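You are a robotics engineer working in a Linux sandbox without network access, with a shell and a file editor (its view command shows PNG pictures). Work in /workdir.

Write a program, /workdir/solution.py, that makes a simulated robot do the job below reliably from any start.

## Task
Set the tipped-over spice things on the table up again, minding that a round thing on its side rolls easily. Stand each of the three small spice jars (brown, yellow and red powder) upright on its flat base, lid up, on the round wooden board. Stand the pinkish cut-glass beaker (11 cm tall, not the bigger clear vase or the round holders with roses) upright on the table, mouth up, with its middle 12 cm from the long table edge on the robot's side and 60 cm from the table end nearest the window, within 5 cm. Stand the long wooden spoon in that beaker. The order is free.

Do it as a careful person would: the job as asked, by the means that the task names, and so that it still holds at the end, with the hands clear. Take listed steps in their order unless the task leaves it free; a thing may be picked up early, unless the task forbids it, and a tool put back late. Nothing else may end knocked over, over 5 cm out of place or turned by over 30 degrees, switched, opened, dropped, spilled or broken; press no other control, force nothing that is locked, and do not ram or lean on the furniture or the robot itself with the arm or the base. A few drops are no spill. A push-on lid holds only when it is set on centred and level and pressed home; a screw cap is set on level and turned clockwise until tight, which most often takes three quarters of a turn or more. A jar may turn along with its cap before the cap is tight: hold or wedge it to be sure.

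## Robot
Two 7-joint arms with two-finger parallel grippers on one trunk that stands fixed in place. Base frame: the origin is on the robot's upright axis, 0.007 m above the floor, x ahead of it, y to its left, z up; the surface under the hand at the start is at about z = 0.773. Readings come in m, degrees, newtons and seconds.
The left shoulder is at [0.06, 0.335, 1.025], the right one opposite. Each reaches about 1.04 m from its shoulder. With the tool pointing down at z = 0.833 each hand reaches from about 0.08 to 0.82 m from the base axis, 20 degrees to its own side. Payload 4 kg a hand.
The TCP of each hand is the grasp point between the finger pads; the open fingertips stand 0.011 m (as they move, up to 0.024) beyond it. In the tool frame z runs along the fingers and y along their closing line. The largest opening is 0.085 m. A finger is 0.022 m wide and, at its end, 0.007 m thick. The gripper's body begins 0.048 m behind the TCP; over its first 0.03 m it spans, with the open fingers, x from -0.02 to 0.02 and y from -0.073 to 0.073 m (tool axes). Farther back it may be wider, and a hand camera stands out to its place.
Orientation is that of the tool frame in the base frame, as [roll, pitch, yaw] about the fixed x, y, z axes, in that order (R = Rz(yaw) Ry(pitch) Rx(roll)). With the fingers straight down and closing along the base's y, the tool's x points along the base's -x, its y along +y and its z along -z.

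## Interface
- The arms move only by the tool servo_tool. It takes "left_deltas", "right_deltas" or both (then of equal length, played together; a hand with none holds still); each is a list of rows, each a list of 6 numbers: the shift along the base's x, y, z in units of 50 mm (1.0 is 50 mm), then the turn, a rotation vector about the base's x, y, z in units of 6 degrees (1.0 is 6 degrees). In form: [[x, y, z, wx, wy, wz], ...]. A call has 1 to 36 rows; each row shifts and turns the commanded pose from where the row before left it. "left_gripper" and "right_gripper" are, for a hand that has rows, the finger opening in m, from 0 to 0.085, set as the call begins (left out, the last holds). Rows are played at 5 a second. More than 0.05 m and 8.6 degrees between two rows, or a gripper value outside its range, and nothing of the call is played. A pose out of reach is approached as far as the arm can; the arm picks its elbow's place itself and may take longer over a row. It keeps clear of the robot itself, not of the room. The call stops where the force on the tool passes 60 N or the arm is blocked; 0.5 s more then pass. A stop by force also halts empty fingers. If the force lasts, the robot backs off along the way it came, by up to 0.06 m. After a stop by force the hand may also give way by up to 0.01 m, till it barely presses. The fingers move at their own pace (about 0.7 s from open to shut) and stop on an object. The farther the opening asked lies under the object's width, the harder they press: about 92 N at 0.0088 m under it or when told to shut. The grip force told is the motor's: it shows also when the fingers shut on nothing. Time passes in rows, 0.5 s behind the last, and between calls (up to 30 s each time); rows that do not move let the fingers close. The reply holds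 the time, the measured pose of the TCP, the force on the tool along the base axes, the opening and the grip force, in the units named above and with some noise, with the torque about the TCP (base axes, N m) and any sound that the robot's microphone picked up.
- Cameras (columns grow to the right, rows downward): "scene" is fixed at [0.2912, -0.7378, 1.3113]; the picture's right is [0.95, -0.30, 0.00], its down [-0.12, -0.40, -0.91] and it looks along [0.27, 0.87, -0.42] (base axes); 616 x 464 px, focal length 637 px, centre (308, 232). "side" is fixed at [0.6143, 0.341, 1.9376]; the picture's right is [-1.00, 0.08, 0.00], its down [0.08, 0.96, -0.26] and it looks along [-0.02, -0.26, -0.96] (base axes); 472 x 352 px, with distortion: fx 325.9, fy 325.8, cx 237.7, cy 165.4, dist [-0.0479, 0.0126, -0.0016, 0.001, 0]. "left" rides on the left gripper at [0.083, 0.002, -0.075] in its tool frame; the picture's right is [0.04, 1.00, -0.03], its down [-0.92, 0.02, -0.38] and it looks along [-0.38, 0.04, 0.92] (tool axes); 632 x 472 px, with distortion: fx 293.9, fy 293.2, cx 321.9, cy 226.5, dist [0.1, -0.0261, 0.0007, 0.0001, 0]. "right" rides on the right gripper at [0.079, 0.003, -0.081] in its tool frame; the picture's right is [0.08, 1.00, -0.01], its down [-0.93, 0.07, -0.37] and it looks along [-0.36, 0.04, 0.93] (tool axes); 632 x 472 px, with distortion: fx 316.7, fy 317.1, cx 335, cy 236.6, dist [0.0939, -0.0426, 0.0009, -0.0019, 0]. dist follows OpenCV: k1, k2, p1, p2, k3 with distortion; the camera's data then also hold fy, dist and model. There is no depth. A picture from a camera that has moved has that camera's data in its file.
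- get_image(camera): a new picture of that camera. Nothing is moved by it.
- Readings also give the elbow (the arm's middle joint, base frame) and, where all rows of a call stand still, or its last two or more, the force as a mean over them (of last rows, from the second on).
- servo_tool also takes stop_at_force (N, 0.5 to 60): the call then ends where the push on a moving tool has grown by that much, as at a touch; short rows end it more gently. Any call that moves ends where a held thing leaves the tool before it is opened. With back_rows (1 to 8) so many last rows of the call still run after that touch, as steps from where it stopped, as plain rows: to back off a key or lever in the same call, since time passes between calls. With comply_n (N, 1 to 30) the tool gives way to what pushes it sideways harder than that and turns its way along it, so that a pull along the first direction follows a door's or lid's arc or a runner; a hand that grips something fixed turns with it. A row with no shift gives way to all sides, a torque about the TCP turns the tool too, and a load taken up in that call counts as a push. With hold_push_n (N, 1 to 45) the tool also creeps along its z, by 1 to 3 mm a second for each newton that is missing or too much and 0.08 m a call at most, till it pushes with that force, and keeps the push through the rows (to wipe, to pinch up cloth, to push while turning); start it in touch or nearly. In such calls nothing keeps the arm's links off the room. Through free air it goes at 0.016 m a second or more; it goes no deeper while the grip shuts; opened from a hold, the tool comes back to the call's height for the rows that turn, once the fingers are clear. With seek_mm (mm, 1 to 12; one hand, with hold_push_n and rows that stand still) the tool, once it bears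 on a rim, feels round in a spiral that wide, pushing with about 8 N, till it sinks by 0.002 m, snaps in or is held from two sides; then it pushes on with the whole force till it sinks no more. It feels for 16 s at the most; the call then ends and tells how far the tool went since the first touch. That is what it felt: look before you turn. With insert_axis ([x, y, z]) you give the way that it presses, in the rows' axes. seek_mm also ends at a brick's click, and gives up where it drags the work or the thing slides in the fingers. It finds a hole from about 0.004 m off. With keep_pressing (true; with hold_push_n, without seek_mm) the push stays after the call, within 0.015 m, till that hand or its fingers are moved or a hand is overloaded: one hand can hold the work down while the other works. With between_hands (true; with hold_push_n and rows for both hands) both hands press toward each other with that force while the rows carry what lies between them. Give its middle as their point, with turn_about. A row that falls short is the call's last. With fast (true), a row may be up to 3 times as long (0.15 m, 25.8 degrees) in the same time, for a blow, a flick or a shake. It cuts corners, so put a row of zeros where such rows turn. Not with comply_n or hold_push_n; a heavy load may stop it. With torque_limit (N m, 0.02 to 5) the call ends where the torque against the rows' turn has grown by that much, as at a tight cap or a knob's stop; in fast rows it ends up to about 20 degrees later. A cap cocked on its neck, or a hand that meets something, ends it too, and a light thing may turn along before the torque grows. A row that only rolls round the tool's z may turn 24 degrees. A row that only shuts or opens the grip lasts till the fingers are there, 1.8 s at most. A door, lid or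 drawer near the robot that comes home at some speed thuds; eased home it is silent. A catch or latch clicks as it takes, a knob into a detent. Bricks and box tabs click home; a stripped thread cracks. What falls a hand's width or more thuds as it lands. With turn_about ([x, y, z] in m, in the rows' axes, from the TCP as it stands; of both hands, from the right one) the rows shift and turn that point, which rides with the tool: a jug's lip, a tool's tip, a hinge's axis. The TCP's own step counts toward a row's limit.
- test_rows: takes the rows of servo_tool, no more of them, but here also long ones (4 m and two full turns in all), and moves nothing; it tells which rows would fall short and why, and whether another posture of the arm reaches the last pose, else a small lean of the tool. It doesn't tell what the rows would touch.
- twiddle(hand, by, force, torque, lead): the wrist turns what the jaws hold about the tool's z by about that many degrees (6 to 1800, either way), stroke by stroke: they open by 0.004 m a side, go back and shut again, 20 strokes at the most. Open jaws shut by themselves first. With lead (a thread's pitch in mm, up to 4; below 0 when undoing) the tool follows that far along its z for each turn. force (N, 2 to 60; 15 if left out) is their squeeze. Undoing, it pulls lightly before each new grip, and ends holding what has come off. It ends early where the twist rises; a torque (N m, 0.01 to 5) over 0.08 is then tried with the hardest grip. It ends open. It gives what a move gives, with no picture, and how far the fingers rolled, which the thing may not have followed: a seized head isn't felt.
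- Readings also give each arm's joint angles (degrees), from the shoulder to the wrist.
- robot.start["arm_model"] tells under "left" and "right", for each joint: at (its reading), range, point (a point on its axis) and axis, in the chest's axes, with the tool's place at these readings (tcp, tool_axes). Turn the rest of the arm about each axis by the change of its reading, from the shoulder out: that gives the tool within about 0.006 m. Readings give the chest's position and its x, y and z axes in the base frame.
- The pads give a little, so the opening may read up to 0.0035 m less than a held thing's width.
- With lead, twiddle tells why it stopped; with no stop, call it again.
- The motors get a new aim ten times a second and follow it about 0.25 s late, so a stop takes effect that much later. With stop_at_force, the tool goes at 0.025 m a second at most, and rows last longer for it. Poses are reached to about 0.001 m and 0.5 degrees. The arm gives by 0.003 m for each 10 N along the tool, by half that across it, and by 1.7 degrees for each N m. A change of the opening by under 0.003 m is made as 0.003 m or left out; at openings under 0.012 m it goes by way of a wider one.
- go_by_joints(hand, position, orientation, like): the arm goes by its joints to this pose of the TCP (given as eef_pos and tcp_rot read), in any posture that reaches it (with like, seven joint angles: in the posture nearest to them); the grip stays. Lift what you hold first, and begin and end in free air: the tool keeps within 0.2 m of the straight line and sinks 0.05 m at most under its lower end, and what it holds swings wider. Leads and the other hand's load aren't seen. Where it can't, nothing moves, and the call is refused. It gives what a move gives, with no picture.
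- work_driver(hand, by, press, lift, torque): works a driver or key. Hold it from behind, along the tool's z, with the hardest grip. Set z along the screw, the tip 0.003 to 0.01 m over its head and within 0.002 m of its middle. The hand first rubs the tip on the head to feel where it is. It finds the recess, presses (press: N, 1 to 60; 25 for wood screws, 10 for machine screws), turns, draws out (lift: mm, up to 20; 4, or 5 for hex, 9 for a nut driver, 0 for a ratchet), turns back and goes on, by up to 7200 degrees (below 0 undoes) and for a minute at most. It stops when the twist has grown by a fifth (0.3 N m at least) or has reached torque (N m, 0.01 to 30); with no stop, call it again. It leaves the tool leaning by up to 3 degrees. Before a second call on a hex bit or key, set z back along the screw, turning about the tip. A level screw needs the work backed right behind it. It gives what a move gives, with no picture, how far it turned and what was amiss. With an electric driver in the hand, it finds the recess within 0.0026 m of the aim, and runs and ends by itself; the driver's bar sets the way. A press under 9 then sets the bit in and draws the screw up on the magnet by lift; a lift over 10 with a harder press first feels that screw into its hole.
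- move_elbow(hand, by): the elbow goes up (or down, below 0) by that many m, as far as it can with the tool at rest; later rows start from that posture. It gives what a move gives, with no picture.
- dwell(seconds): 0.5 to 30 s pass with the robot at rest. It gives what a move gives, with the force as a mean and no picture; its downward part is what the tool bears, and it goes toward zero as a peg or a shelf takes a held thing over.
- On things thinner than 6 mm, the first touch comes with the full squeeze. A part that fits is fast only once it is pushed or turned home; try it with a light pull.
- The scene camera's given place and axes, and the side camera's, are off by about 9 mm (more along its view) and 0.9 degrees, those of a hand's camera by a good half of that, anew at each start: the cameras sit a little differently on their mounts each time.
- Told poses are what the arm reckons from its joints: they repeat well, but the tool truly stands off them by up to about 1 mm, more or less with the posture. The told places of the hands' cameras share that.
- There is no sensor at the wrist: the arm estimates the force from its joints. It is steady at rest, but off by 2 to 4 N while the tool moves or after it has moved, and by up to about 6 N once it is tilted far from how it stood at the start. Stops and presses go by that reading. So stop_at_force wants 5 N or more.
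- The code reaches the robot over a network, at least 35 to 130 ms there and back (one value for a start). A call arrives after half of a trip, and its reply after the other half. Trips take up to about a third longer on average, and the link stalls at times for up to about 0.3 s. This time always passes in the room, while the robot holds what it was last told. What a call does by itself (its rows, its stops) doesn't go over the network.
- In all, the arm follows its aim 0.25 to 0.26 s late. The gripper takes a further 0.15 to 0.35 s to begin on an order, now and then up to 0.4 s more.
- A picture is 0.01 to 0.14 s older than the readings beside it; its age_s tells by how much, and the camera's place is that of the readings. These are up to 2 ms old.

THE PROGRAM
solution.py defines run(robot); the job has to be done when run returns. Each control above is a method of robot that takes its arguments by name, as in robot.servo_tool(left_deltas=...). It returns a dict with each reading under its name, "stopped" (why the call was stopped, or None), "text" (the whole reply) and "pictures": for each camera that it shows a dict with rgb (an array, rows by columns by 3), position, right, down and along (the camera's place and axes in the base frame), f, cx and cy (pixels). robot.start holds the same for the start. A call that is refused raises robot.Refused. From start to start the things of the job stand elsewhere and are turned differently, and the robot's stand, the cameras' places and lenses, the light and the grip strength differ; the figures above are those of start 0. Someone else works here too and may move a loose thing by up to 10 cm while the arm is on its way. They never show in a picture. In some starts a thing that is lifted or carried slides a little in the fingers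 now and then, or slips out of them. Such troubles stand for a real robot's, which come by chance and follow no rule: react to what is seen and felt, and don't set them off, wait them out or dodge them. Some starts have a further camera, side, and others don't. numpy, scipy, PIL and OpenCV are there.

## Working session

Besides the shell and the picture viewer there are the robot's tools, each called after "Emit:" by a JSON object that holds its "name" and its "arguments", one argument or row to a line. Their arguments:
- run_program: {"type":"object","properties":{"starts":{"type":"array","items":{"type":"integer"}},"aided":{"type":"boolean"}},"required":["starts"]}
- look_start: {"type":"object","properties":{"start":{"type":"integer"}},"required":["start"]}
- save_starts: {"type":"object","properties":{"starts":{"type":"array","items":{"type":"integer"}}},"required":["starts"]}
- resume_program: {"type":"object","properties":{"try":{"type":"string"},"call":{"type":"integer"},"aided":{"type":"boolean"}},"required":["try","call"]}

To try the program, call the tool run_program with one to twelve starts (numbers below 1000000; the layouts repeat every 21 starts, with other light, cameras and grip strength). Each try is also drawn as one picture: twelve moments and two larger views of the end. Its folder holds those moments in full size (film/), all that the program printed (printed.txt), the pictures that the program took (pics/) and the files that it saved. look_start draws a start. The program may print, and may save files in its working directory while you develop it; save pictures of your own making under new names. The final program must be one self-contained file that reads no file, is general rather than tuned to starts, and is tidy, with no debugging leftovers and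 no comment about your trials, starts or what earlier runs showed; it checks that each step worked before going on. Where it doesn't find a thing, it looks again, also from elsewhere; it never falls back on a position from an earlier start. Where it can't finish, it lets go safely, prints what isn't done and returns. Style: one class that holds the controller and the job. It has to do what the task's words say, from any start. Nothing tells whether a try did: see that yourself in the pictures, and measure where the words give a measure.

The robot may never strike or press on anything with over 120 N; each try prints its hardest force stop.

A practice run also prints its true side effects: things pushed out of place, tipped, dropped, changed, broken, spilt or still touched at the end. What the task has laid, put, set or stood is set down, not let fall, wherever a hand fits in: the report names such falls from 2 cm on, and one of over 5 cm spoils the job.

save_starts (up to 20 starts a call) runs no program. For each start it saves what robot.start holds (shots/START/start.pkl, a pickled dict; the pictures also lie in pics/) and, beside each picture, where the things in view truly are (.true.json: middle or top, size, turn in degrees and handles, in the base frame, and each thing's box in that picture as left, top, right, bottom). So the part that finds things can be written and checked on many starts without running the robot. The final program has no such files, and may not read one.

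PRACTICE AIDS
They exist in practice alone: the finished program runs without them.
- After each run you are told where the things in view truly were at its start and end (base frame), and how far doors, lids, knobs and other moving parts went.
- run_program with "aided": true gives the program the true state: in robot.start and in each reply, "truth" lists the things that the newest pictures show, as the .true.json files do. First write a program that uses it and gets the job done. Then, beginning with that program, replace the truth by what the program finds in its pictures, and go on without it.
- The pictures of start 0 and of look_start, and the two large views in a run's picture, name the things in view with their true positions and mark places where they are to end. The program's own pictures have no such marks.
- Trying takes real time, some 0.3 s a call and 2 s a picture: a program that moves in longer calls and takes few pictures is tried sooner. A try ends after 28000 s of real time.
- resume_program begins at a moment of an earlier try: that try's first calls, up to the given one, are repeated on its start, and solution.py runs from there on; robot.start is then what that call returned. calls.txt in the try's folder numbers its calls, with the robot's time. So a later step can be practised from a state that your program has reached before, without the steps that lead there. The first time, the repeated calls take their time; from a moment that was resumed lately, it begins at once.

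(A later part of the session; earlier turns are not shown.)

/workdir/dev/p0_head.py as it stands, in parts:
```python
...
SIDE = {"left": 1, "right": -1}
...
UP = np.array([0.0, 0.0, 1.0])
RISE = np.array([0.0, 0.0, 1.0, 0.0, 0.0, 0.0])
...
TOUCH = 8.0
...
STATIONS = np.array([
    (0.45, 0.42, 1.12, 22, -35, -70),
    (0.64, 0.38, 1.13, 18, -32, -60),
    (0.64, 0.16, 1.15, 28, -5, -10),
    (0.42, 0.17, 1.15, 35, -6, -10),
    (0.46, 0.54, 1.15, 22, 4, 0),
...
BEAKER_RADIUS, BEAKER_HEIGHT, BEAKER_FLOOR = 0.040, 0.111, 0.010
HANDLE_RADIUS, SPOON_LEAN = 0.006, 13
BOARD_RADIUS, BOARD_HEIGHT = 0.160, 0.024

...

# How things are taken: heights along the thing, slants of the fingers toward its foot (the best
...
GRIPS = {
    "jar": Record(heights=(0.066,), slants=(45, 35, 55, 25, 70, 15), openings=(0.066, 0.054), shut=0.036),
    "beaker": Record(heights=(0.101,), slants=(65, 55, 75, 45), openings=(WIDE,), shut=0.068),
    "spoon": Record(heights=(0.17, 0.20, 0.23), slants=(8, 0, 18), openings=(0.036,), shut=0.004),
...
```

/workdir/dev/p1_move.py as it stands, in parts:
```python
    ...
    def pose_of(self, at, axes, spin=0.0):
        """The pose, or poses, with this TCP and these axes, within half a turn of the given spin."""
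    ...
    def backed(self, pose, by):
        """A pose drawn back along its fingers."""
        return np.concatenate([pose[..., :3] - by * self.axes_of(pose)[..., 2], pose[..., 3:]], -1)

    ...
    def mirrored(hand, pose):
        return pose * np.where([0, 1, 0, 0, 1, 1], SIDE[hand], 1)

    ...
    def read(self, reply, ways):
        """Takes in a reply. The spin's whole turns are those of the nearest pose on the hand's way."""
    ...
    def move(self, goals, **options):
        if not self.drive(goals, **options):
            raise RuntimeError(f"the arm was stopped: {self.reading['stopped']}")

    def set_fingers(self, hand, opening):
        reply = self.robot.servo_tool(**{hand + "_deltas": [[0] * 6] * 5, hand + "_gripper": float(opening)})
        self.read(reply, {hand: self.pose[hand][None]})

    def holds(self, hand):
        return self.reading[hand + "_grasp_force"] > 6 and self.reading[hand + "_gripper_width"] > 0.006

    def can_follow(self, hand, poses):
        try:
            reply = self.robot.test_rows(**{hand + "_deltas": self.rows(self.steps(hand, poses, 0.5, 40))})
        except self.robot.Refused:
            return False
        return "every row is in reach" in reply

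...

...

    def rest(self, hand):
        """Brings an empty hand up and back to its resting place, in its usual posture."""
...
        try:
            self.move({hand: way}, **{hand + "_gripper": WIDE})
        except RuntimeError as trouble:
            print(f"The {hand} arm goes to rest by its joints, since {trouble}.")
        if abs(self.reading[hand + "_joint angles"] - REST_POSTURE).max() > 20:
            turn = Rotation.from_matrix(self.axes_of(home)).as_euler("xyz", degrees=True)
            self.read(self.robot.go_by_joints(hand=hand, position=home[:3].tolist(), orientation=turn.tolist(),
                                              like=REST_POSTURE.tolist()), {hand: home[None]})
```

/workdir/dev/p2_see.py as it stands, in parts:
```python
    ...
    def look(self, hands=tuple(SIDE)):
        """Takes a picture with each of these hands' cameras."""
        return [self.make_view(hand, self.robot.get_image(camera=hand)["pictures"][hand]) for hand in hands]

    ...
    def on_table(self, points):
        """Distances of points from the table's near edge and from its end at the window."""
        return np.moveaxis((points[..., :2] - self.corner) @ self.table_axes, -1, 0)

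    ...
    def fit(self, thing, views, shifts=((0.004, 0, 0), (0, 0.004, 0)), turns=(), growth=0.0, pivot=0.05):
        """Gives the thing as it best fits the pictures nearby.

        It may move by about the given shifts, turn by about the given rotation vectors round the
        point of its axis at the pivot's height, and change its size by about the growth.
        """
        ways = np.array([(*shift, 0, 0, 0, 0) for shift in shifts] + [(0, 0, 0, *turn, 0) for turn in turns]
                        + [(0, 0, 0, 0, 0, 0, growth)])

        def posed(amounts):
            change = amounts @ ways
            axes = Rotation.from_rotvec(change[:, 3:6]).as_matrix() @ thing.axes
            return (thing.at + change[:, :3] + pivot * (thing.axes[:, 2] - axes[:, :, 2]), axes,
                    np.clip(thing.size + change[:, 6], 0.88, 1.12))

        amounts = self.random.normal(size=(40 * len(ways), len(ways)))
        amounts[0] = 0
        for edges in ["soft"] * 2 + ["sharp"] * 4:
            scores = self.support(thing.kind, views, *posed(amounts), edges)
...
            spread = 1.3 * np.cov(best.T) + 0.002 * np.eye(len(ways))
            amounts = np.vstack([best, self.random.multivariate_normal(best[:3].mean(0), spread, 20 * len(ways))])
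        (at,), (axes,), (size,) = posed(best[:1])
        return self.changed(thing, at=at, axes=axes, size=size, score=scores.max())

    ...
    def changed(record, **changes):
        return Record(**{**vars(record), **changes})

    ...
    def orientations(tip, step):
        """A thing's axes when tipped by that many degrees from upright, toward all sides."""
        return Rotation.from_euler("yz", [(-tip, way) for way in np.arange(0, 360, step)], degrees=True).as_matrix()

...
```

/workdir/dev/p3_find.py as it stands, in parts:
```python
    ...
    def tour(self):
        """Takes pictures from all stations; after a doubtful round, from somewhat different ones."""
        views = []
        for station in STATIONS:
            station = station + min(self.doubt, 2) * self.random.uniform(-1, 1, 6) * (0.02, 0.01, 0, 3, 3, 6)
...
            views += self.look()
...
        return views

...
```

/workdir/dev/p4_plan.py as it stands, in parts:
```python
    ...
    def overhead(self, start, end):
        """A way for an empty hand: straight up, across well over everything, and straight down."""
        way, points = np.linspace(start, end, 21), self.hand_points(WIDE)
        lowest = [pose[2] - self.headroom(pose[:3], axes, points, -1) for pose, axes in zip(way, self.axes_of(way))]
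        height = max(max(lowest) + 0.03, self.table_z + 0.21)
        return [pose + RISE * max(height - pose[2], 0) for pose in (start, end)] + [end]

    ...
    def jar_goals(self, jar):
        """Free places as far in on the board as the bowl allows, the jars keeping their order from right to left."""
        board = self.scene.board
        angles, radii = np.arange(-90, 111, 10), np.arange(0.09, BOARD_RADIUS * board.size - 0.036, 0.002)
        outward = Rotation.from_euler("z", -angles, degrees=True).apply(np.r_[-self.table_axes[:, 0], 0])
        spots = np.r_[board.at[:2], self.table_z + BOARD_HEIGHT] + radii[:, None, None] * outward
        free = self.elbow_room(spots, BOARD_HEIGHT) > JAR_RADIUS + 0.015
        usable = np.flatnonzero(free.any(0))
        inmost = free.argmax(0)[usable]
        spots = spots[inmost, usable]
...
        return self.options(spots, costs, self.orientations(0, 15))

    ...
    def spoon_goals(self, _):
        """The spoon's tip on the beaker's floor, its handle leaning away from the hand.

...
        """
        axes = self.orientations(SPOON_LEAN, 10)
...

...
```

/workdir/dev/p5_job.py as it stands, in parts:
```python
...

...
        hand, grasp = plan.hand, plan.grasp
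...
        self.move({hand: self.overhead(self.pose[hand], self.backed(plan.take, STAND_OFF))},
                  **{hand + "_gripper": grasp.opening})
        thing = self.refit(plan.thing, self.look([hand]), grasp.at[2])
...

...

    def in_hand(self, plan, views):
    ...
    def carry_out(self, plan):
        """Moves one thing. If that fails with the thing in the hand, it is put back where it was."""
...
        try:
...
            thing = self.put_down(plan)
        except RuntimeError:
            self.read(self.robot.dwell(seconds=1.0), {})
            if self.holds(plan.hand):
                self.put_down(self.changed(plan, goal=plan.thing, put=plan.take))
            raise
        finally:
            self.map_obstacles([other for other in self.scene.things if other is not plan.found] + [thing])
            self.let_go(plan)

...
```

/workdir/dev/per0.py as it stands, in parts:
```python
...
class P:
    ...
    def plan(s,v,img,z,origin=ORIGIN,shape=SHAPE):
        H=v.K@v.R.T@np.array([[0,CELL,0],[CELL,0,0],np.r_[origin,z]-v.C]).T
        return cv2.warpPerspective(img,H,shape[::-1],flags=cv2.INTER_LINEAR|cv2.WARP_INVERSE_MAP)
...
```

View /workdir/dev/m.png

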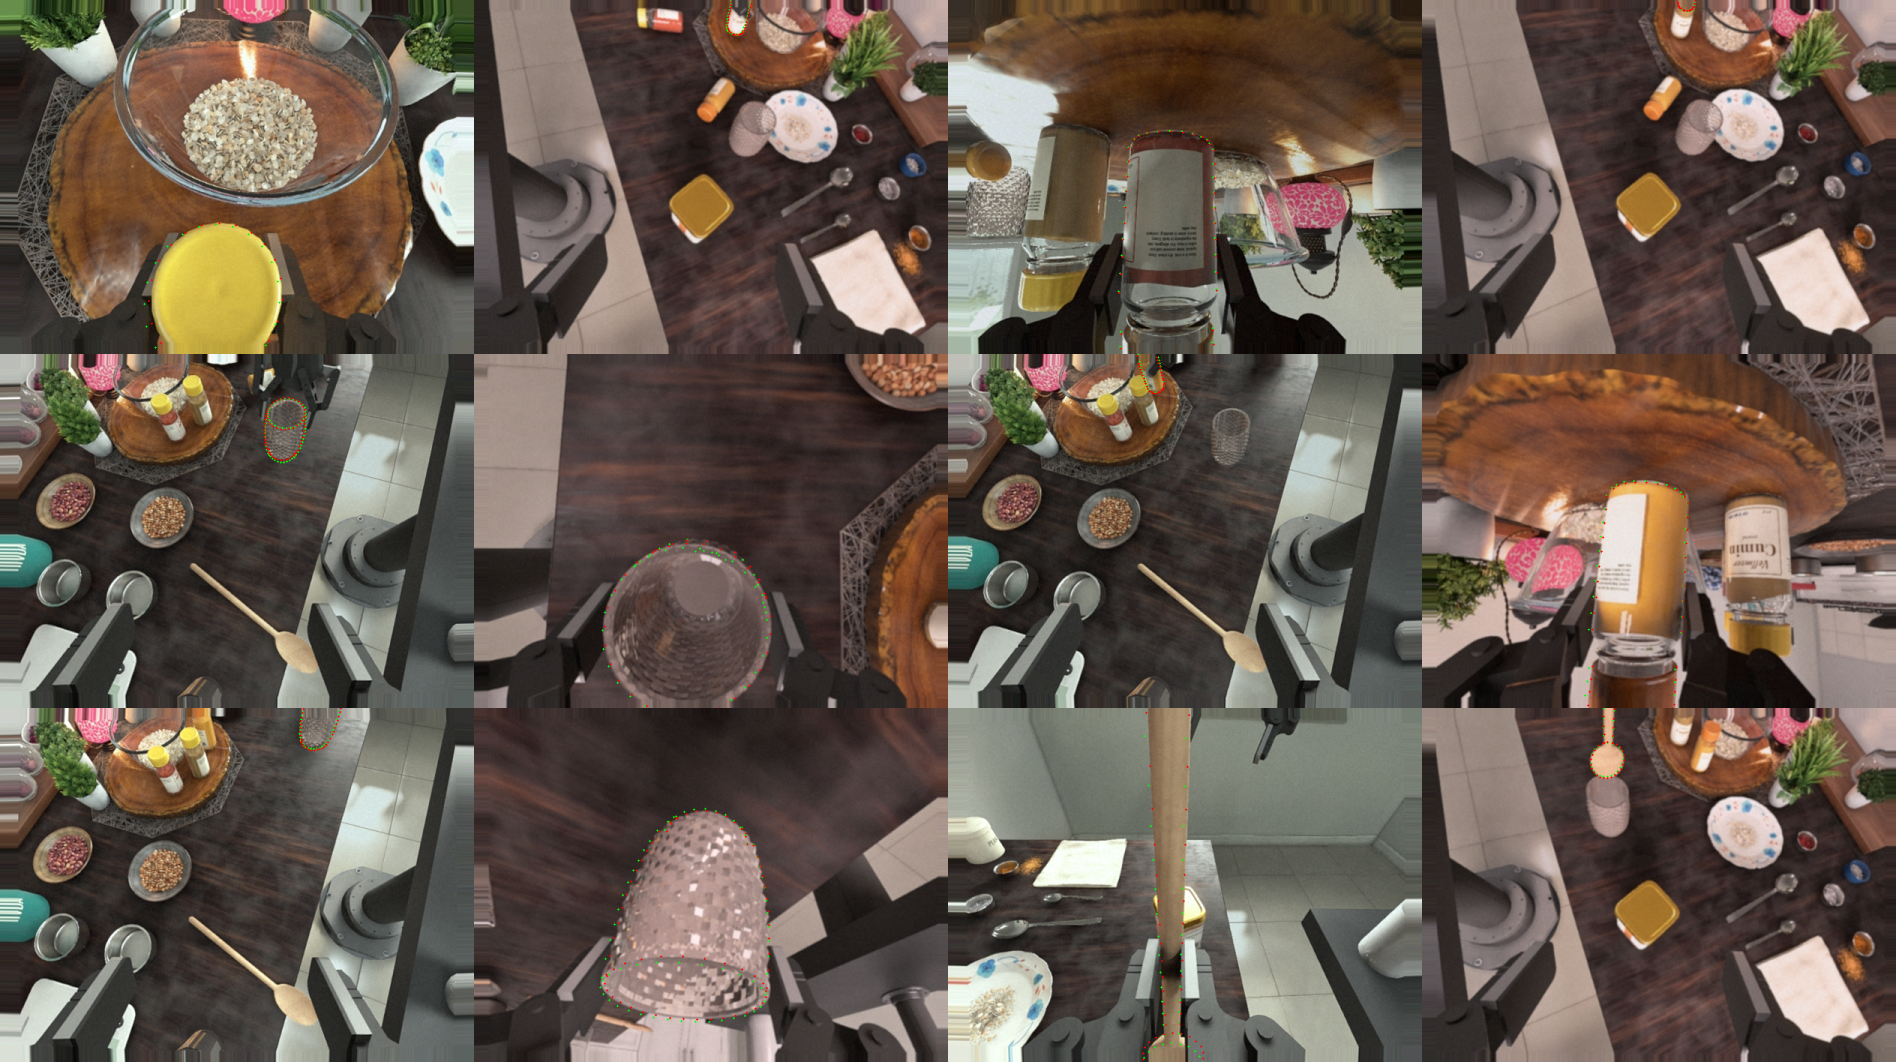

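```bash
cd /workdir && python - <<'EOF'
def sub(f,a,b):
    p='/workdir/dev/'+f; s=open(p).read(); assert s.count(a)==1,(f,a,s.count(a)); open(p,'w').write(s.replace(a,b))
sub('p0_head.py','shut=0.037','shut=0.036'); sub('p0_head.py','shut=0.065','shut=0.068')
sub('p1_move.py','''        home = self.mirrored(hand, STATIONS[0])
        way = [home]
        if self.relief is not None:
            way = self.overhead(self.pose[hand], home)
''','''        home = self.station(hand, STATIONS[0])
        way = [home] if self.relief is None else self.overhead(self.pose[hand], home)
''')
sub('p1_move.py','''    def rest(self, hand):''','''    def station(self, hand, pose):
        """A hand's pose for looking, raised over the tallest thing known."""
        lack = 0 if self.relief is None else self.table_z + self.relief[0].max() + 0.08 - pose[2]
        return self.mirrored(hand, pose + RISE * max(lack, 0))

    def watch(self, hand, point):
        """Turns a resting hand so that its camera shows that point."""
        x, y, z = point - self.pose[hand][:3] - 0.1 * UP
        heading, lean = np.arctan2(y, x), np.degrees(np.arctan2(np.hypot(x, y), -z))
        pose = np.r_[self.pose[hand][:3], lean * np.cos(heading), lean * np.sin(heading), np.degrees(heading)]
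        if self.can_follow(hand, [pose]):
            self.move({hand: [pose]})

    def rest(self, hand):''')
sub('p3_find.py','''            if self.relief is not None:
                station[2] = max(station[2], self.table_z + self.relief[0].max() + 0.08)
            self.move({hand: [self.mirrored(hand, station)] for hand in SIDE})
            views += self.look()
        self.move({hand: [self.mirrored(hand, STATIONS[0])] for hand in SIDE})''','''            self.move({hand: [self.station(hand, station)] for hand in SIDE})
            views += self.look()
        self.move({hand: [self.station(hand, STATIONS[0])] for hand in SIDE})''')
sub('p4_plan.py','''        costs = (30 * (radii[inmost] - radii[0]) + 6 * np.linalg.norm(spots - jar.at, axis=1)
                 + 0.04 * abs(angles[usable, None] - (-40, 10, 60)).min(1))
''','''        rank = sum(self.on_table(other.at)[1] < self.on_table(jar.at)[1] for other in self.scene.jars)
        costs = 30 * (radii[inmost] - radii[0]) + ((angles[usable] - JAR_ANGLES[rank]) / 16) ** 2
''')
sub('p4_plan.py','spread so that three jars fit','the jars keeping their order from right to left')
sub('p0_head.py','''BOARD_RADIUS, BOARD_HEIGHT = 0.160, 0.024
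''','''BOARD_RADIUS, BOARD_HEIGHT = 0.160, 0.024

# Where the jars best stand, in degrees round the board from its front toward the robot's left.
JAR_ANGLES = (-42, 6, 54)
''')
sub('p4_plan.py','''        """The spoon's tip on the beaker's floor, its handle leaning away from the hand."""
        axes = self.orientations(SPOON_LEAN, 10)
        return self.scene.beaker.at + BEAKER_FLOOR * UP + 0.003 * axes[:, :, 0], axes, np.zeros(len(axes))''','''        """The spoon's tip on the beaker's floor, its handle leaning away from the hand.

        The hand best comes from the front, so that the other hand's camera sees the spoon's lean.
        """
        axes = self.orientations(SPOON_LEAN, 10)
        return self.scene.beaker.at + BEAKER_FLOOR * UP + 0.003 * axes[:, :, 0], axes, 2 * axes[:, 1, 0] ** 4''')
sub('p2_see.py','''            best = amounts[np.argsort(-scores)[:4 * len(ways)]]''','''            best = amounts[np.argsort(0.002 * (amounts ** 2).sum(1) - scores)[:4 * len(ways)]]''')
sub('p5_job.py','''    def take(self, plan):
        """Goes before the thing, looks at it once more, and grips it."""
        hand, grasp = plan.hand, plan.grasp
''','''    def approach(self, plan):
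        """Goes before the thing, looks at it once more, and gives the pose in which to grip it."""
        hand, grasp = plan.hand, plan.grasp
        self.watch(next(other for other in SIDE if other != hand), plan.put[:3])
''')
sub('p5_job.py','''        take = self.pose_of(thing.at + thing.axes @ grasp.at, thing.axes @ grasp.axes, plan.take[5])
        self.move({hand: [self.backed(take, 0.07), take]}, stop_at_force=TOUCH + 2)
        self.set_fingers(hand, grasp.shut)
        if not self.holds(hand):
            raise RuntimeError(f"the fingers missed the {thing.kind}")
''','''        return self.pose_of(thing.at + thing.axes @ grasp.at, thing.axes @ grasp.axes, plan.take[5])

    def grip(self, plan):
        self.move({plan.hand: [self.backed(plan.take, 0.07), plan.take]}, stop_at_force=TOUCH + 2)
        self.set_fingers(plan.hand, plan.grasp.shut)
        if not self.holds(plan.hand):
            raise RuntimeError(f"the fingers missed the {plan.thing.kind}")
''')
sub('p5_job.py','''        thing = plan.thing
        try:
            self.take(plan)
''','''        plan, thing = self.changed(plan, take=self.approach(plan)), plan.thing
        try:
            self.grip(plan)
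''')
EOF
sh dev/build.sh; python dev/t4.py 0 1 5 8 11 15 16 17 19 | sed 's/np.float64//g' | grep "^==\|^jar\|^spoon" | cut -c1-150
```

```text
1102 solution.py
== 0 [0.129 0.751] [('jar', (0.86)), ('jar', (0.85)), ('jar', (0.85)), ('beaker', (0.64)), ('spoon', (0.95)), ('bowl', (0.67)), ('cup', (0.51)), ('cup
jar left 0.8 0.066 [  0.678   0.044   0.863  11.647 -43.467 -75.   ] [ 0.736  0.061  0.862 45.    -0.     0.   ] zmax 0.019 1.3
jar left 3.3 0.066 [  0.554   0.139   0.8    33.687  -9.498 -15.746] [  0.739   0.124   0.862  27.5   -47.631 120.   ] zmax 0.021 0.9
jar right 1.9 0.066 [ 0.614 -0.124  0.799 34.498 28.895 39.949] [   0.749   -0.029    0.862   31.82    31.82  -135.   ] zmax 0.02 0.5
spoon left 1.1 0.036 [  0.478   0.426   0.799 -17.432   4.485 -14.427] [  0.514  -0.134   0.952  45.197 -37.924 -40.   ] zmax 0.12 0.3
== 1 [0.13  0.749] [('jar', (0.92)), ('jar', (0.89)), ('jar', (0.88)), ('beaker', (0.65)), ('spoon', (1.01)), ('bowl', (0.61)), ('cup', (0.53)), ('cup
jar left 1.0 0.066 [  0.706   0.175   0.848  11.647 -43.467 -75.   ] [  0.804   0.176   0.869  31.82  -31.82  -45.   ] zmax 0.017 1.1
jar left 1.6 0.066 [   0.607    0.066    0.807   34.027    8.195 -166.46 ] [ 0.762  0.09   0.869 55.    -0.     0.   ] zmax 0.02 0.7
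jar right 2.8 0.066 [ 0.679 -0.1    0.807 26.003 23.427 42.017] [   0.803   -0.011    0.869   27.5     47.631 -120.   ] zmax 0.02 0.4
spoon left 1.9 0.036 [ 0.474  0.446  0.806  7.878  1.389 10.   ] [   0.566   -0.096    0.962   64.839  -23.599 -200.   ] zmax 0.123 0.3
== 5 [0.13  0.751] [('jar', (0.93)), ('jar', (0.89)), ('jar', (0.88)), ('beaker', (0.73)), ('spoon', (1.05)), ('bowl', (0.64)), ('cup', (0.81)), ('cup
jar left 1.7 0.066 [   0.601    0.018    0.802   33.45    10.301 -162.883] [ 0.788  0.079  0.864 55.    -0.     0.   ] zmax 0.02 1.0
jar left 4.5 0.054 [  0.615   0.213   0.802  33.493 -10.159 -16.874] [  0.821   0.163   0.864  38.891 -38.891 135.   ] zmax 0.02 0.8
jar right 3.9 0.066 [   0.665   -0.111    0.802   11.017   10.18  -137.262] [ 0.821 -0.008  0.864 64.952 37.5   30.   ] zmax 0.02 0.5
spoon left 0.4 0.036 [  0.547   0.23    0.801  -5.131   6.137 -50.101] [  0.579  -0.103   0.958  59.756 -34.5   -30.   ] zmax 0.124 0.3
== 8 [0.129 0.751] [('jar', (0.89)), ('jar', (0.89)), ('jar', (0.85)), ('beaker', (0.66)), ('spoon', (1.0)), ('bowl', (0.63)), ('cup', (0.55)), ('cup'
jar left 1.1 0.066 [  0.653   0.173   0.842  11.647 -43.467 -75.   ] [  0.756   0.175   0.865  31.82  -31.82  -45.   ] zmax 0.017 1.4
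jar left 1.6 0.066 [   0.551    0.058    0.803   33.775    9.179 -164.796] [ 0.718  0.098  0.865 55.    -0.     0.   ] zmax 0.02 0.8
jar right 6.1 0.066 [ 0.595 -0.099  0.8   43.339 33.864 38.003] [   0.742    0.021    0.865   17.5     30.311 -120.   ] zmax 0.019 0.5
spoon left 1.4 0.036 [   0.39     0.243    0.802    6.348   16.844 -110.65 ] [  0.525  -0.114   0.988  45.197 -37.924 -40.   ] zmax 0.121 0.3
== 11 [0.13  0.751] [('jar', (0.85)), ('jar', (0.72)), ('jar', (0.72)), ('beaker', (0.63)), ('spoon', (1.06)), ('bowl', (0.65))] 3.6
jar left 0.7 0.066 [  0.683   0.041   0.855  11.647 -43.467 -75.   ] [  0.785   0.017   0.879  31.82  -31.82  -45.   ] zmax 0.018 1.4
jar right 2.0 0.066 [ 0.583 -0.086  0.816 44.881 -3.277 -4.176] [  0.729  -0.054   0.879  43.467 -11.647 165.   ] zmax 0.02 0.8
jar right 2.0 0.066 [ 0.617 -0.224  0.817 29.596 18.684 32.265] [   0.739   -0.138    0.879   38.891   38.891 -135.   ] zmax 0.021 0.5
spoon left 2.1 0.036 [  0.633   0.091   0.816   0.379   7.991 -92.715] [  0.494  -0.209   0.969  44.352 -52.857 -50.   ] zmax 0.121 0.3
== 15 [0.131 0.748] [('jar', (0.88)), ('jar', (0.85)), ('jar', (0.85)), ('beaker', (0.65)), ('spoon', (0.97)), ('bowl', (0.59)), ('cup', (0.54)), ('cu
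jar left 1.5 0.066 [  0.601   0.259   0.809  32.544 -12.88  -21.592] [  0.819   0.218   0.871  38.891 -38.891 135.   ] zmax 0.021 1.1
jar left 1.8 0.066 [ 0.571  0.099  0.808 44.485  6.791  8.68 ] [   0.785    0.13     0.871   43.467   11.647 -165.   ] zmax 0.02 0.7
jar right 3.7 0.066 [   0.618   -0.098    0.809   18.351   16.978 -137.226] [ 0.82   0.038  0.871 56.292 32.5   30.   ] zmax 0.021 0.5
spoon left 1.6 0.036 [ 0.52   0.185  0.808  7.879 -1.387 -9.984] [   0.583   -0.058    0.966   64.839  -23.599 -200.   ] zmax 0.131 0.3
== 16 [0.129 0.749] [('jar', (0.92)), ('jar', (0.91)), ('jar', (0.9)), ('beaker', (0.7)), ('spoon', (1.07)), ('bowl', (0.71)), ('cup', (0.55)), ('cup'
jar left 0.7 0.066 [  0.68    0.187   0.839  11.647 -43.467 -75.   ] [  0.781   0.178   0.862  31.82  -31.82  -45.   ] zmax 0.017 1.2
jar left 1.7 0.066 [ 0.569  0.045  0.799 42.996 13.279 17.163] [   0.749    0.098    0.862   43.467   11.647 -165.   ] zmax 0.02 0.8
jar right 8.4 0.066 [ 0.632 -0.084  0.797 40.932 36.737 41.908] [   0.787    0.014    0.862   24.749   24.749 -135.   ] zmax 0.019 0.5
spoon left 1.0 0.036 [   0.464    0.159    0.799    6.04    16.956 -109.606] [  0.547  -0.094   0.953  51.095 -29.5   -30.   ] zmax 0.119 0.3
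== 17 [0.128 0.75 ] [('jar', (0.86)), ('jar', (0.81)), ('jar', (0.78)), ('beaker', (0.65)), ('spoon', (0.97)), ('bowl', (0.63)), ('cup', (0.39))] 4.1
jar left 2.1 0.066 [   0.537    0.024    0.805   34.491    5.945 -170.22 ] [  0.749   0.02    0.867  53.126 -14.235 -15.   ] zmax 0.021 1.2
jar left 3.2 0.066 [  0.53    0.111   0.805  33.956  -8.485 -14.031] [  0.764   0.083   0.867  14.235 -53.126 105.   ] zmax 0.021 0.9
jar right 2.4 0.066 [ 0.617 -0.163  0.805 28.612 20.158 35.166] [   0.759   -0.079    0.867   38.891   38.891 -135.   ] zmax 0.02 0.5
spoon left 1.6 0.036 [ 0.467  0.401  0.803  7.994 -0.317 -2.274] [  0.504  -0.173   0.963 -23.599 -64.839  70.   ] zmax 0.122 0.3
== 19 [0.13  0.752] [('jar', (0.87)), ('jar', (0.86)), ('jar', (0.86)), ('beaker', (0.68)), ('spoon', (1.07)), ('bowl', (0.71)), ('cup', (0.49))] 4.6
jar left 0.7 0.066 [  0.679   0.088   0.837  11.647 -43.467 -75.   ] [  0.763   0.045   0.861  31.82  -31.82  -45.   ] zmax 0.016 1.5
jar right 1.8 0.066 [ 0.656 -0.042  0.837 55.    -0.    -0.   ] [ 0.729 -0.032  0.861 55.    -0.     0.   ] zmax 0.016 1.1
jar right 1.4 0.066 [ 0.676 -0.131  0.837 45.    -0.     0.   ] [ 0.754 -0.119  0.861 31.82  31.82  45.   ] zmax 0.017 0.6
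spoon left 1.3 0.036 [  0.49    0.314   0.797   4.437  -6.657 123.683] [  0.502  -0.209   0.96   44.352 -52.857 -50.   ] zmax 0.127 0.3
```

Emit:
{"name": "run_program", "arguments": {
  "starts": [1,2,3,4,5,6,7,8,9,10,11,12],
  "aided": true
}}

```text
start 1: the program did not end by itself; ended at 283 s after 164 calls; force stops 0; side effects: none; picture: runs/007_start1/film.png
truly, at the start (base frame, m): cumin jar middle [0.622, 0.072, 0.802], turned -76.0 degrees; round wooden board middle [0.877, 0.102, 0.793], turned -85.0 degrees; turmeric jar middle [0.691, -0.087, 0.802], turned 132.0 degrees; paprika jar middle [0.706, 0.177, 0.832], turned 96.0 degrees; cut glass beaker middle [0.715, -0.192, 0.835], turned -82.0 degrees; table front strip top [0.549, 0.059, 0.781], turned -85.0 degrees; wooden spoon middle [0.494, 0.451, 0.788], turned 10.0 degrees; lid middle [0.523, 0.277, 0.888], turned 65.0 degrees; masala tin middle [0.523, 0.277, 0.837], turned 65.0 degrees; lid middle [0.706, 0.177, 0.877], turned 96.0 degrees; lid middle [0.579, 0.061, 0.802], turned -76.0 degrees
truly, at the end (base frame, m): cumin jar middle [0.769, 0.091, 0.855], turned 89.0 degrees; round wooden board middle [0.877, 0.102, 0.793], turned -85.0 degrees; turmeric jar middle [0.806, -0.003, 0.855], turned 46.0 degrees; paprika jar middle [0.802, 0.179, 0.855], turned 125.0 degrees; cut glass beaker middle [0.61, -0.278, 0.835], turned -20.0 degrees; table front strip top [0.549, 0.059, 0.781], turned -85.0 degrees; wooden spoon middle [0.494, 0.451, 0.788], turned 10.0 degrees; lid middle [0.523, 0.277, 0.888], turned 65.0 degrees; masala tin middle [0.523, 0.277, 0.837], turned 65.0 degrees; steel snack bowl middle [0.691, 0.539, 0.801], turned -128.0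 degrees; saucer of chana dal middle [0.729, 0.392, 0.792], turned -116.0 degrees
truly, parts that move: kitchen scale tare button slides from 0 (shut) to 2 (open) mm: -0 at the start, -0 to -0 on the way, -0 at the end

start 2: the program ran to its end; ended at 455 s after 243 calls; force stops 0; side effects: none; picture: runs/007_start2/film.png
truly, at the start (base frame, m): cumin jar middle [0.578, -0.02, 0.799], turned -83.0 degrees; round wooden board middle [0.875, -0.021, 0.791], turned -93.0 degrees; turmeric jar middle [0.639, -0.173, 0.799], turned -56.0 degrees; paprika jar middle [0.715, 0.074, 0.83], turned 64.0 degrees; cut glass beaker middle [0.671, -0.288, 0.833], turned -86.0 degrees; table front strip top [0.544, -0.018, 0.778], turned -93.0 degrees; wooden spoon middle [0.559, 0.408, 0.786], turned 109.0 degrees
truly, at the end (base frame, m): cumin jar middle [0.771, -0.014, 0.852], turned 75.0 degrees; round wooden board middle [0.875, -0.021, 0.791], turned -93.0 degrees; turmeric jar middle [0.783, -0.09, 0.852], turned 90.0 degrees; paprika jar middle [0.812, 0.056, 0.852], turned 63.0 degrees; cut glass beaker middle [0.523, -0.164, 0.833], turned -72.0 degrees; table front strip top [0.544, -0.018, 0.778], turned -93.0 degrees; wooden spoon middle [0.551, -0.193, 0.921], turned 130.0 degrees; lid middle [0.502, -0.486, 0.885], turned -23.0 degrees; masala tin middle [0.502, -0.486, 0.835], turned -23.0 degrees
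truly, parts that move: kitchen scale tare button slides from 0 (shut) to 2 (open) mm: -0 at the start, -0 to -0 on the way, -0 at the end
Looking again, since no way was found to move what is left.
Looking again, since no way was found to move what is left.
All done.

start 3: the program ran to its end; ended at 397 s after 234 calls; force stops 0; side effects: none; picture: runs/007_start3/film.png
truly, at the start (base frame, m): cumin jar middle [0.479, -0.056, 0.801], turned -79.0 degrees; round wooden board middle [0.832, -0.062, 0.793], turned -93.0 degrees; turmeric jar middle [0.604, -0.183, 0.801], turned -53.0 degrees; paprika jar middle [0.672, 0.033, 0.831], turned 67.0 degrees; cut glass beaker middle [0.627, -0.312, 0.835], turned -108.0 degrees; table front strip top [0.501, -0.058, 0.78], turned -93.0 degrees; wooden spoon middle [0.519, 0.141, 0.788], turned -133.0 degrees; lid middle [0.517, -0.445, 0.887], turned 177.0 degrees; masala tin middle [0.517, -0.445, 0.836], turned 177.0 degrees; lid middle [0.568, -0.209, 0.801], turned -53.0 degrees; lid middle [0.526, 0.367, 0.887], turned -134.0 degrees; lid middle [0.435, -0.065, 0.8], turned -79.0 degrees; lid middle [0.672, 0.033, 0.876], turned 67.0 degrees
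truly, at the end (base frame, m): cumin jar middle [0.727, -0.053, 0.854], turned 75.0 degrees; round wooden board middle [0.832, -0.062, 0.793], turned -93.0 degrees; turmeric jar middle [0.748, -0.148, 0.854], turned 122.0 degrees; paprika jar middle [0.775, 0.022, 0.854], turned 97.0 degrees; cut glass beaker middle [0.481, -0.205, 0.835], turned -78.0 degrees; table front strip top [0.501, -0.058, 0.78], turned -93.0 degrees; wooden spoon middle [0.469, -0.242, 0.922], turned 70.0 degrees; lid middle [0.517, -0.445, 0.887], turned 177.0 degrees; lid middle [0.526, 0.367, 0.887], turned -134.0 degrees; masala tin middle [0.517, -0.445, 0.836], turned 177.0 degrees; masala tin middle [0.526, 0.367, 0.836], turned -134.0 degrees; steel snack bowl middle [0.674, 0.362, 0.801], turned -67.0 degrees; kitchen scale tare button middle [0.682, 0.519, 0.799], slid to -0.0 (shut 0.0, open 0.002)
truly, parts that move: kitchen scale tare button slides from 0 (shut) to 2 (open) mm: -0 at the start, -0 to -0 on the way, -0 at the end
All done.

start 4: the program did not end by itself; ended at 137 s after 72 calls; force stops 0; side effects: none; picture: runs/007_start4/film.png
truly, at the start (base frame, m): cumin jar middle [0.598, -0.111, 0.792], turned 100.0 degrees; round wooden board middle [0.849, -0.015, 0.783], turned -89.0 degrees; turmeric jar middle [0.634, -0.177, 0.791], turned -52.0 degrees; paprika jar middle [0.683, 0.07, 0.822], turned 166.0 degrees; cut glass beaker middle [0.666, -0.273, 0.825], turned -97.0 degrees; table front strip top [0.519, -0.036, 0.771], turned -89.0 degrees; wooden spoon middle [0.481, 0.201, 0.778], turned 107.0 degrees; lid middle [0.683, 0.07, 0.866], turned 166.0 degrees; lid middle [0.554, -0.119, 0.792], turned 100.0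 degrees; lid middle [0.599, -0.204, 0.791], turned -52.0 degrees; lid middle [0.53, -0.474, 0.878], turned 30.0 degrees; masala tin middle [0.53, -0.474, 0.827], turned 30.0 degrees; lid middle [0.519, 0.471, 0.878], turned -131.0 degrees
truly, at the end (base frame, m): cumin jar middle [0.744, -0.018, 0.844], turned -139.0 degrees; round wooden board middle [0.849, -0.015, 0.783], turned -89.0 degrees; turmeric jar middle [0.634, -0.177, 0.791], turned -52.0 degrees; paprika jar middle [0.787, 0.052, 0.844], turned -163.0 degrees; cut glass beaker middle [0.666, -0.273, 0.825], turned -97.0 degrees; table front strip top [0.519, -0.036, 0.771], turned -89.0 degrees; wooden spoon middle [0.481, 0.201, 0.778], turned 107.0 degrees; lid middle [0.744, -0.018, 0.889], turned -139.0 degrees; lid middle [0.787, 0.052, 0.889], turned -163.0 degrees; glass mixing bowl middle [0.869, -0.031, 0.838], turned -89.0 degrees; lid middle [0.599, -0.204, 0.791], turned -52.0 degrees; openwork place mat middle [0.871, -0.012, 0.771], turned -89.0 degrees; lid middle [0.519, 0.471, 0.878], turned -131.0 degrees; masala tin middle [0.519, 0.471, 0.827], turned -131.0 degrees; saucer of chana dal middle [0.727, 0.271, 0.782], turned -127.0 degrees; flowered plate middle [0.806, -0.29, 0.782], turned -61.0 degrees
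truly, parts that move: kitchen scale tare button slides from 0 (shut) to 2 (open) mm: -0 at the start, -0 to -0 on the way, -0 at the end

start 5: the program did not end by itself; ended at 103 s after 56 calls; force stops 0; side effects: none; picture: runs/007_start5/film.png
truly, at the start (base frame, m): cumin jar middle [0.618, 0.023, 0.795], turned 107.0 degrees; round wooden board middle [0.897, 0.089, 0.786], turned -87.0 degrees; turmeric jar middle [0.678, -0.099, 0.795], turned -46.0 degrees; paprika jar middle [0.631, 0.208, 0.795], turned -107.0 degrees; cut glass beaker middle [0.716, -0.191, 0.829], turned -81.0 degrees; table front strip top [0.568, 0.056, 0.774], turned -87.0 degrees; wooden spoon middle [0.534, 0.246, 0.781], turned 130.0 degrees; lid middle [0.588, 0.221, 0.794], turned -107.0 degrees; lid middle [0.566, -0.372, 0.881], turned -94.0 degrees; lid middle [0.575, 0.01, 0.795], turned 107.0 degrees
truly, at the end (base frame, m): cumin jar middle [0.796, 0.079, 0.847], turned -38.0 degrees; round wooden board middle [0.897, 0.089, 0.786], turned -87.0 degrees; turmeric jar middle [0.678, -0.099, 0.795], turned -46.0 degrees; paprika jar middle [0.631, 0.208, 0.795], turned -107.0 degrees; cut glass beaker middle [0.716, -0.191, 0.829], turned -81.0 degrees; table front strip top [0.568, 0.056, 0.774], turned -87.0 degrees; wooden spoon middle [0.534, 0.246, 0.781], turned 130.0 degrees; lid middle [0.566, -0.372, 0.881], turned -94.0 degrees; masala tin middle [0.566, -0.372, 0.83], turned -94.0 degrees; mug middle [0.513, 0.546, 0.821], turned -96.0 degrees; lid middle [0.588, 0.221, 0.794], turned -107.0 degrees
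truly, parts that move: kitchen scale tare button slides from 0 (shut) to 2 (open) mm: -0 at the start, -0 to -0 on the way, -0 at the end

start 6: the program ran to its end; ended at 422 s after 231 calls; force stops 0; side effects: none; picture: runs/007_start6/film.png
truly, at the start (base frame, m): cumin jar middle [0.636, 0.007, 0.794], turned -81.0 degrees; round wooden board middle [0.891, -0.005, 0.785], turned -90.0 degrees; turmeric jar middle [0.68, -0.153, 0.794], turned -53.0 degrees; paprika jar middle [0.667, 0.119, 0.794], turned -115.0 degrees; cut glass beaker middle [0.701, -0.278, 0.827], turned -89.0 degrees; table front strip top [0.56, -0.019, 0.772], turned -90.0 degrees; wooden spoon middle [0.494, 0.236, 0.78], turned 74.0 degrees; lid middle [0.627, 0.137, 0.794], turned -115.0 degrees; lid middle [0.592, 0.0, 0.794], turned -81.0 degrees; lid middle [0.501, -0.39, 0.88], turned 176.0 degrees; lid middle [0.514, 0.54, 0.88], turned 134.0 degrees
truly, at the end (base frame, m): cumin jar middle [0.779, -0.004, 0.846], turned 147.0 degrees; round wooden board middle [0.891, -0.005, 0.785], turned -90.0 degrees; turmeric jar middle [0.794, -0.078, 0.846], turned 100.0 degrees; paprika jar middle [0.825, 0.072, 0.846], turned 99.0 degrees; cut glass beaker middle [0.548, -0.168, 0.827], turned -74.0 degrees; table front strip top [0.56, -0.019, 0.772], turned -90.0 degrees; wooden spoon middle [0.575, -0.198, 0.913], turned 134.0 degrees; lid middle [0.501, -0.39, 0.88], turned 176.0 degrees; lid middle [0.514, 0.54, 0.88], turned 134.0 degrees; masala tin middle [0.501, -0.39, 0.829], turned 176.0 degrees; masala tin middle [0.514, 0.54, 0.829], turned 134.0 degrees; steel snack bowl middle [0.721, 0.412, 0.795], turned -46.0 degrees
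truly, parts that move: kitchen scale tare button slides from 0 (shut) to 2 (open) mm: -0 at the start, -0 to -0 on the way, -0 at the end
The right arm goes to rest by its joints, since the arm fell short of a pose.
Looking again, since the fingers missed the spoon.
All done.

start 7: the program ran to its end; ended at 574 s after 325 calls; force stops 0; side effects: none; picture: runs/007_start7/film.png
truly, at the start (base frame, m): cumin jar middle [0.606, -0.062, 0.803], turned 99.0 degrees; round wooden board middle [0.877, 0.009, 0.795], turned -91.0 degrees; turmeric jar middle [0.663, -0.142, 0.803], turned -53.0 degrees; paprika jar middle [0.638, 0.114, 0.803], turned -118.0 degrees; cut glass beaker middle [0.688, -0.262, 0.836], turned -98.0 degrees; table front strip top [0.546, -0.002, 0.782], turned -91.0 degrees; wooden spoon middle [0.557, 0.45, 0.79], turned -97.0 degrees; lid middle [0.479, -0.374, 0.889], turned 116.0 degrees; masala tin middle [0.479, -0.374, 0.838], turned 116.0 degrees; lid middle [0.599, 0.135, 0.803], turned -118.0 degrees; lid middle [0.562, -0.068, 0.803], turned 99.0 degrees; lid middle [0.627, -0.169, 0.802], turned -53.0 degrees
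truly, at the end (base frame, m): cumin jar middle [0.767, 0.013, 0.856], turned -97.0 degrees; round wooden board middle [0.877, 0.009, 0.795], turned -91.0 degrees; turmeric jar middle [0.783, -0.068, 0.856], turned 91.0 degrees; paprika jar middle [0.812, 0.088, 0.856], turned 26.0 degrees; cut glass beaker middle [0.532, -0.151, 0.836], turned -103.0 degrees; table front strip top [0.546, -0.002, 0.782], turned -91.0 degrees; wooden spoon middle [0.524, -0.189, 0.922], turned 78.0 degrees; lid middle [0.479, -0.374, 0.889], turned 116.0 degrees; masala tin middle [0.479, -0.374, 0.838], turned 116.0 degrees; steel snack bowl middle [0.724, 0.45, 0.803], turned -106.0 degrees; kitchen scale tare button middle [0.703, 0.549, 0.801], slid to -0.0 (shut 0.0, open 0.002)
truly, parts that move: kitchen scale tare button slides from 0 (shut) to 2 (open) mm: -0 at the start, -0 to -0 on the way, -0 at the end
The right arm goes to rest by its joints, since the arm fell short of a pose.
Looking again, since the arm was stopped: stopped in row 4 (right hand): the held thing left the tool; the commanded pose is now the measured one.
Looking again, since the arm was stopped: stopped in row 15 (left hand): the held thing left the tool; the commanded pose is now the measured one.
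Looking again, since no way was found to move what is left.
Looking again, since no way was found to move what is left.
Looking again, since no way was found to move what is left.
All done.

start 8: the program did not end by itself; ended at 96 s after 55 calls; force stops 0; side effects: spice jar tipped; picture: runs/007_start8/film.png
truly, at the start (base frame, m): cumin jar middle [0.566, 0.06, 0.795], turned -75.0 degrees; round wooden board middle [0.827, 0.104, 0.787], turned -84.0 degrees; turmeric jar middle [0.608, -0.09, 0.795], turned -51.0 degrees; paprika jar middle [0.653, 0.171, 0.826], turned 50.0 degrees; cut glass beaker middle [0.663, -0.178, 0.83], turned -87.0 degrees; table front strip top [0.5, 0.052, 0.774], turned -84.0 degrees; wooden spoon middle [0.408, 0.288, 0.782], turned 69.0 degrees; lid middle [0.653, 0.171, 0.87], turned 50.0 degrees; lid middle [0.523, 0.049, 0.795], turned -75.0 degrees; lid middle [0.522, -0.324, 0.882], turned 21.0 degrees; masala tin middle [0.522, -0.324, 0.831], turned 21.0 degrees; lid middle [0.573, -0.118, 0.795], turned -51.0 degrees
truly, at the end (base frame, m): cumin jar middle [0.566, 0.06, 0.795], turned -75.0 degrees; round wooden board middle [0.863, 0.094, 0.787], turned -91.0 degrees; turmeric jar middle [0.608, -0.09, 0.795], turned -51.0 degrees; paprika jar middle [0.718, 0.213, 0.812], turned 65.0 degrees; cut glass beaker middle [0.663, -0.178, 0.83], turned -87.0 degrees; table front strip top [0.5, 0.052, 0.774], turned -84.0 degrees; wooden spoon middle [0.408, 0.288, 0.782], turned 69.0 degrees; lid middle [0.522, -0.324, 0.882], turned 21.0 degrees; lid middle [0.409, 0.596, 0.882], turned -175.0 degrees; masala tin middle [0.522, -0.324, 0.831], turned 21.0 degrees; masala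 tin middle [0.409, 0.596, 0.831], turned -175.0 degrees; steel snack bowl middle [0.628, 0.53, 0.796], turned -122.0 degrees; kitchen scale tare button middle [0.552, 0.626, 0.793], slid to -0.0 (shut 0.0, open 0.002); saucer of chana dal middle [0.688, 0.379, 0.785], turned -59.0 degrees
truly, parts that move: kitchen scale tare button slides from 0 (shut) to 2 (open) mm: -0 at the start, -0 to -0 on the way, -0 at the end

start 9: the program ran to its end; ended at 468 s after 263 calls; force stops 0; side effects: none; picture: runs/007_start9/film.png
truly, at the start (base frame, m): cumin jar middle [0.624, -0.038, 0.794], turned -88.0 degrees; round wooden board middle [0.881, -0.048, 0.785], turned -96.0 degrees; turmeric jar middle [0.642, -0.188, 0.793], turned -59.0 degrees; paprika jar middle [0.723, 0.051, 0.824], turned 81.0 degrees; cut glass beaker middle [0.666, -0.287, 0.827], turned -99.0 degrees; table front strip top [0.55, -0.028, 0.772], turned -96.0 degrees; wooden spoon middle [0.577, 0.332, 0.78], turned -74.0 degrees; lid middle [0.603, -0.211, 0.793], turned -59.0 degrees; lid middle [0.543, -0.462, 0.879], turned 32.0 degrees; lid middle [0.58, -0.04, 0.794], turned -88.0 degrees; masala tin middle [0.543, -0.462, 0.829], turned 32.0 degrees
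truly, at the end (base frame, m): cumin jar middle [0.769, -0.038, 0.846], turned 68.0 degrees; round wooden board middle [0.881, -0.048, 0.785], turned -96.0 degrees; turmeric jar middle [0.79, -0.135, 0.846], turned 90.0 degrees; paprika jar middle [0.816, 0.035, 0.846], turned 82.0 degrees; cut glass beaker middle [0.526, -0.184, 0.827], turned -146.0 degrees; table front strip top [0.55, -0.028, 0.772], turned -96.0 degrees; wooden spoon middle [0.551, -0.214, 0.913], turned 128.0 degrees; lid middle [0.543, -0.462, 0.879], turned 32.0 degrees; masala tin middle [0.543, -0.462, 0.829], turned 32.0 degrees; lid middle [0.658, 0.601, 0.879], turned -106.0 degrees; masala tin middle [0.658, 0.601, 0.829], turned -106.0 degrees
truly, parts that move: kitchen scale tare button slides from 0 (shut) to 2 (open) mm: -0 at the start, -0 to -0 on the way, -0 at the end
Looking again, since the beaker is no longer where it was.
All done.

start 10: the program ran to its end; ended at 387 s after 202 calls; force stops 0; side effects: none; picture: runs/007_start10/film.png
truly, at the start (base frame, m): cumin jar middle [0.554, -0.024, 0.796], turned -76.0 degrees; round wooden board middle [0.846, -0.013, 0.787], turned -89.0 degrees; turmeric jar middle [0.614, -0.186, 0.795], turned -51.0 degrees; paprika jar middle [0.68, 0.07, 0.826], turned -89.0 degrees; cut glass beaker middle [0.662, -0.288, 0.83], turned -90.0 degrees; table front strip top [0.516, -0.033, 0.774], turned -89.0 degrees; wooden spoon middle [0.541, 0.143, 0.782], turned -101.0 degrees; lid middle [0.511, -0.035, 0.796], turned -76.0 degrees; lid middle [0.579, -0.214, 0.795], turned -51.0 degrees; lid middle [0.68, 0.07, 0.87], turned -89.0 degrees
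truly, at the end (base frame, m): cumin jar middle [0.738, 0.028, 0.848], turned 149.0 degrees; round wooden board middle [0.846, -0.013, 0.787], turned -89.0 degrees; turmeric jar middle [0.775, -0.068, 0.848], turned 100.0 degrees; paprika jar middle [0.786, 0.064, 0.848], turned -60.0 degrees; cut glass beaker middle [0.508, -0.183, 0.83], turned -87.0 degrees; table front strip top [0.516, -0.033, 0.774], turned -89.0 degrees; wooden spoon middle [0.535, -0.212, 0.918], turned 132.0 degrees; mug middle [0.455, 0.424, 0.82], turned 136.0 degrees; steel snack bowl middle [0.662, 0.412, 0.795], turned -93.0 degrees; kitchen scale tare button middle [0.671, 0.53, 0.793], slid to -0.0 (shut 0.0, open 0.002)
truly, parts that move: kitchen scale tare button slides from 0 (shut) to 2 (open) mm: -0 at the start, -0 to -0 on the way, -0 at the end
The right arm goes to rest by its joints, since the arm fell short of a pose.
All done.

start 11: the program did not end by itself; ended at 161 s after 91 calls; force stops 0; side effects: none; picture: runs/007_start11/film.png
truly, at the start (base frame, m): cumin jar middle [0.6, -0.088, 0.809], turned 85.0 degrees; round wooden board middle [0.839, -0.065, 0.801], turned -96.0 degrees; turmeric jar middle [0.631, -0.216, 0.809], turned 121.0 degrees; paprika jar middle [0.685, 0.04, 0.839], turned 96.0 degrees; cut glass beaker middle [0.616, -0.302, 0.842], turned -78.0 degrees; table front strip top [0.508, -0.048, 0.788], turned -96.0 degrees; wooden spoon middle [0.637, 0.111, 0.796], turned 87.0 degrees; lid middle [0.685, 0.04, 0.884], turned 96.0 degrees; lid middle [0.556, -0.084, 0.809], turned 85.0 degrees; lid middle [0.593, -0.239, 0.809], turned 121.0 degrees
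truly, at the end (base frame, m): cumin jar middle [0.732, -0.055, 0.862], turned -5.0 degrees; round wooden board middle [0.839, -0.065, 0.801], turned -96.0 degrees; turmeric jar middle [0.631, -0.216, 0.809], turned 122.0 degrees; paprika jar middle [0.781, 0.018, 0.862], turned 126.0 degrees; cut glass beaker middle [0.616, -0.302, 0.842], turned -78.0 degrees; table front strip top [0.508, -0.048, 0.788], turned -96.0 degrees; wooden spoon middle [0.637, 0.111, 0.796], turned 87.0 degrees; lid middle [0.593, -0.239, 0.809], turned 121.0 degrees; spoon middle [0.657, -0.478, 0.796], turned -19.0 degrees; steel snack bowl middle [0.719, 0.405, 0.811], turned -74.0 degrees; kitchen scale tare button middle [0.697, 0.548, 0.807], slid to -0.0 (shut 0.0, open 0.002); teaspoon middle [0.696, -0.551, 0.795], turned -15.0 degrees
truly, parts that move: kitchen scale tare button slides from 0 (shut) to 2 (open) mm: -0 at the start, -0 to -0 on the way, -0 at the end

start 12: the program ran to its end; ended at 437 s after 236 calls; force stops 0; side effects: none; picture: runs/007_start12/film.png
truly, at the start (base frame, m): cumin jar middle [0.665, -0.089, 0.805], turned -89.0 degrees; round wooden board middle [0.908, -0.089, 0.796], turned -94.0 degrees; turmeric jar middle [0.671, -0.254, 0.805], turned -56.0 degrees; paprika jar middle [0.746, 0.008, 0.835], turned 77.0 degrees; cut glass beaker middle [0.705, -0.327, 0.838], turned -102.0 degrees; table front strip top [0.577, -0.08, 0.784], turned -94.0 degrees; wooden spoon middle [0.563, 0.18, 0.791], turned 76.0 degrees; lid middle [0.746, 0.008, 0.88], turned 77.0 degrees; lid middle [0.621, -0.09, 0.805], turned -89.0 degrees
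truly, at the end (base frame, m): cumin jar middle [0.804, -0.084, 0.858], turned 44.0 degrees; round wooden board middle [0.908, -0.089, 0.796], turned -94.0 degrees; turmeric jar middle [0.825, -0.177, 0.858], turned 57.0 degrees; paprika jar middle [0.848, -0.007, 0.858], turned 47.0 degrees; cut glass beaker middle [0.559, -0.231, 0.838], turned -102.0 degrees; table front strip top [0.577, -0.08, 0.784], turned -94.0 degrees; wooden spoon middle [0.585, -0.262, 0.925], turned 129.0 degrees; lid middle [0.581, 0.502, 0.891], turned 88.0 degrees; masala tin middle [0.581, 0.502, 0.84], turned 88.0 degrees
truly, parts that move: kitchen scale tare button slides from 0 (shut) to 2 (open) mm: -0 at the start, -0 to -0 on the way, -0 at the end
All done.
```

```bash
cd /workdir; free -m; dmesg 2>/dev/null | grep -i "kill\|oom" | tail -8 | cut -c1-220; for s in 1 4 5 8 11; do echo "== $s"; ls runs/007_start$s | tr '\n' ' '; cat runs/007_start$s/printed.txt | tail -3; tail -2 runs/007_start$s/calls.txt | cut -c1-150; done
```

```text
               total        used        free      shared  buff/cache   available
Mem:            3983         349        3357          13         499        3634
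Swap:              0           0           0
== 1
calls.txt dbg.txt film film.png pics printed.txt solution.py 163 279.4 s get_image
164 283.2 s servo_tool
== 4
calls.txt dbg.txt film film.png pics printed.txt solution.py 71 133.8 s servo_tool
72 137.3 s go_by_joints
== 5
calls.txt dbg.txt film film.png pics printed.txt solution.py 55 97.5 s servo_tool
56 103.0 s test_rows
== 8
calls.txt dbg.txt film film.png pics printed.txt solution.py 54 92.1 s get_image
55 96.0 s servo_tool
== 11
calls.txt dbg.txt film film.png pics printed.txt solution.py 90 157.2 s get_image
91 161.0 s servo_tool
```

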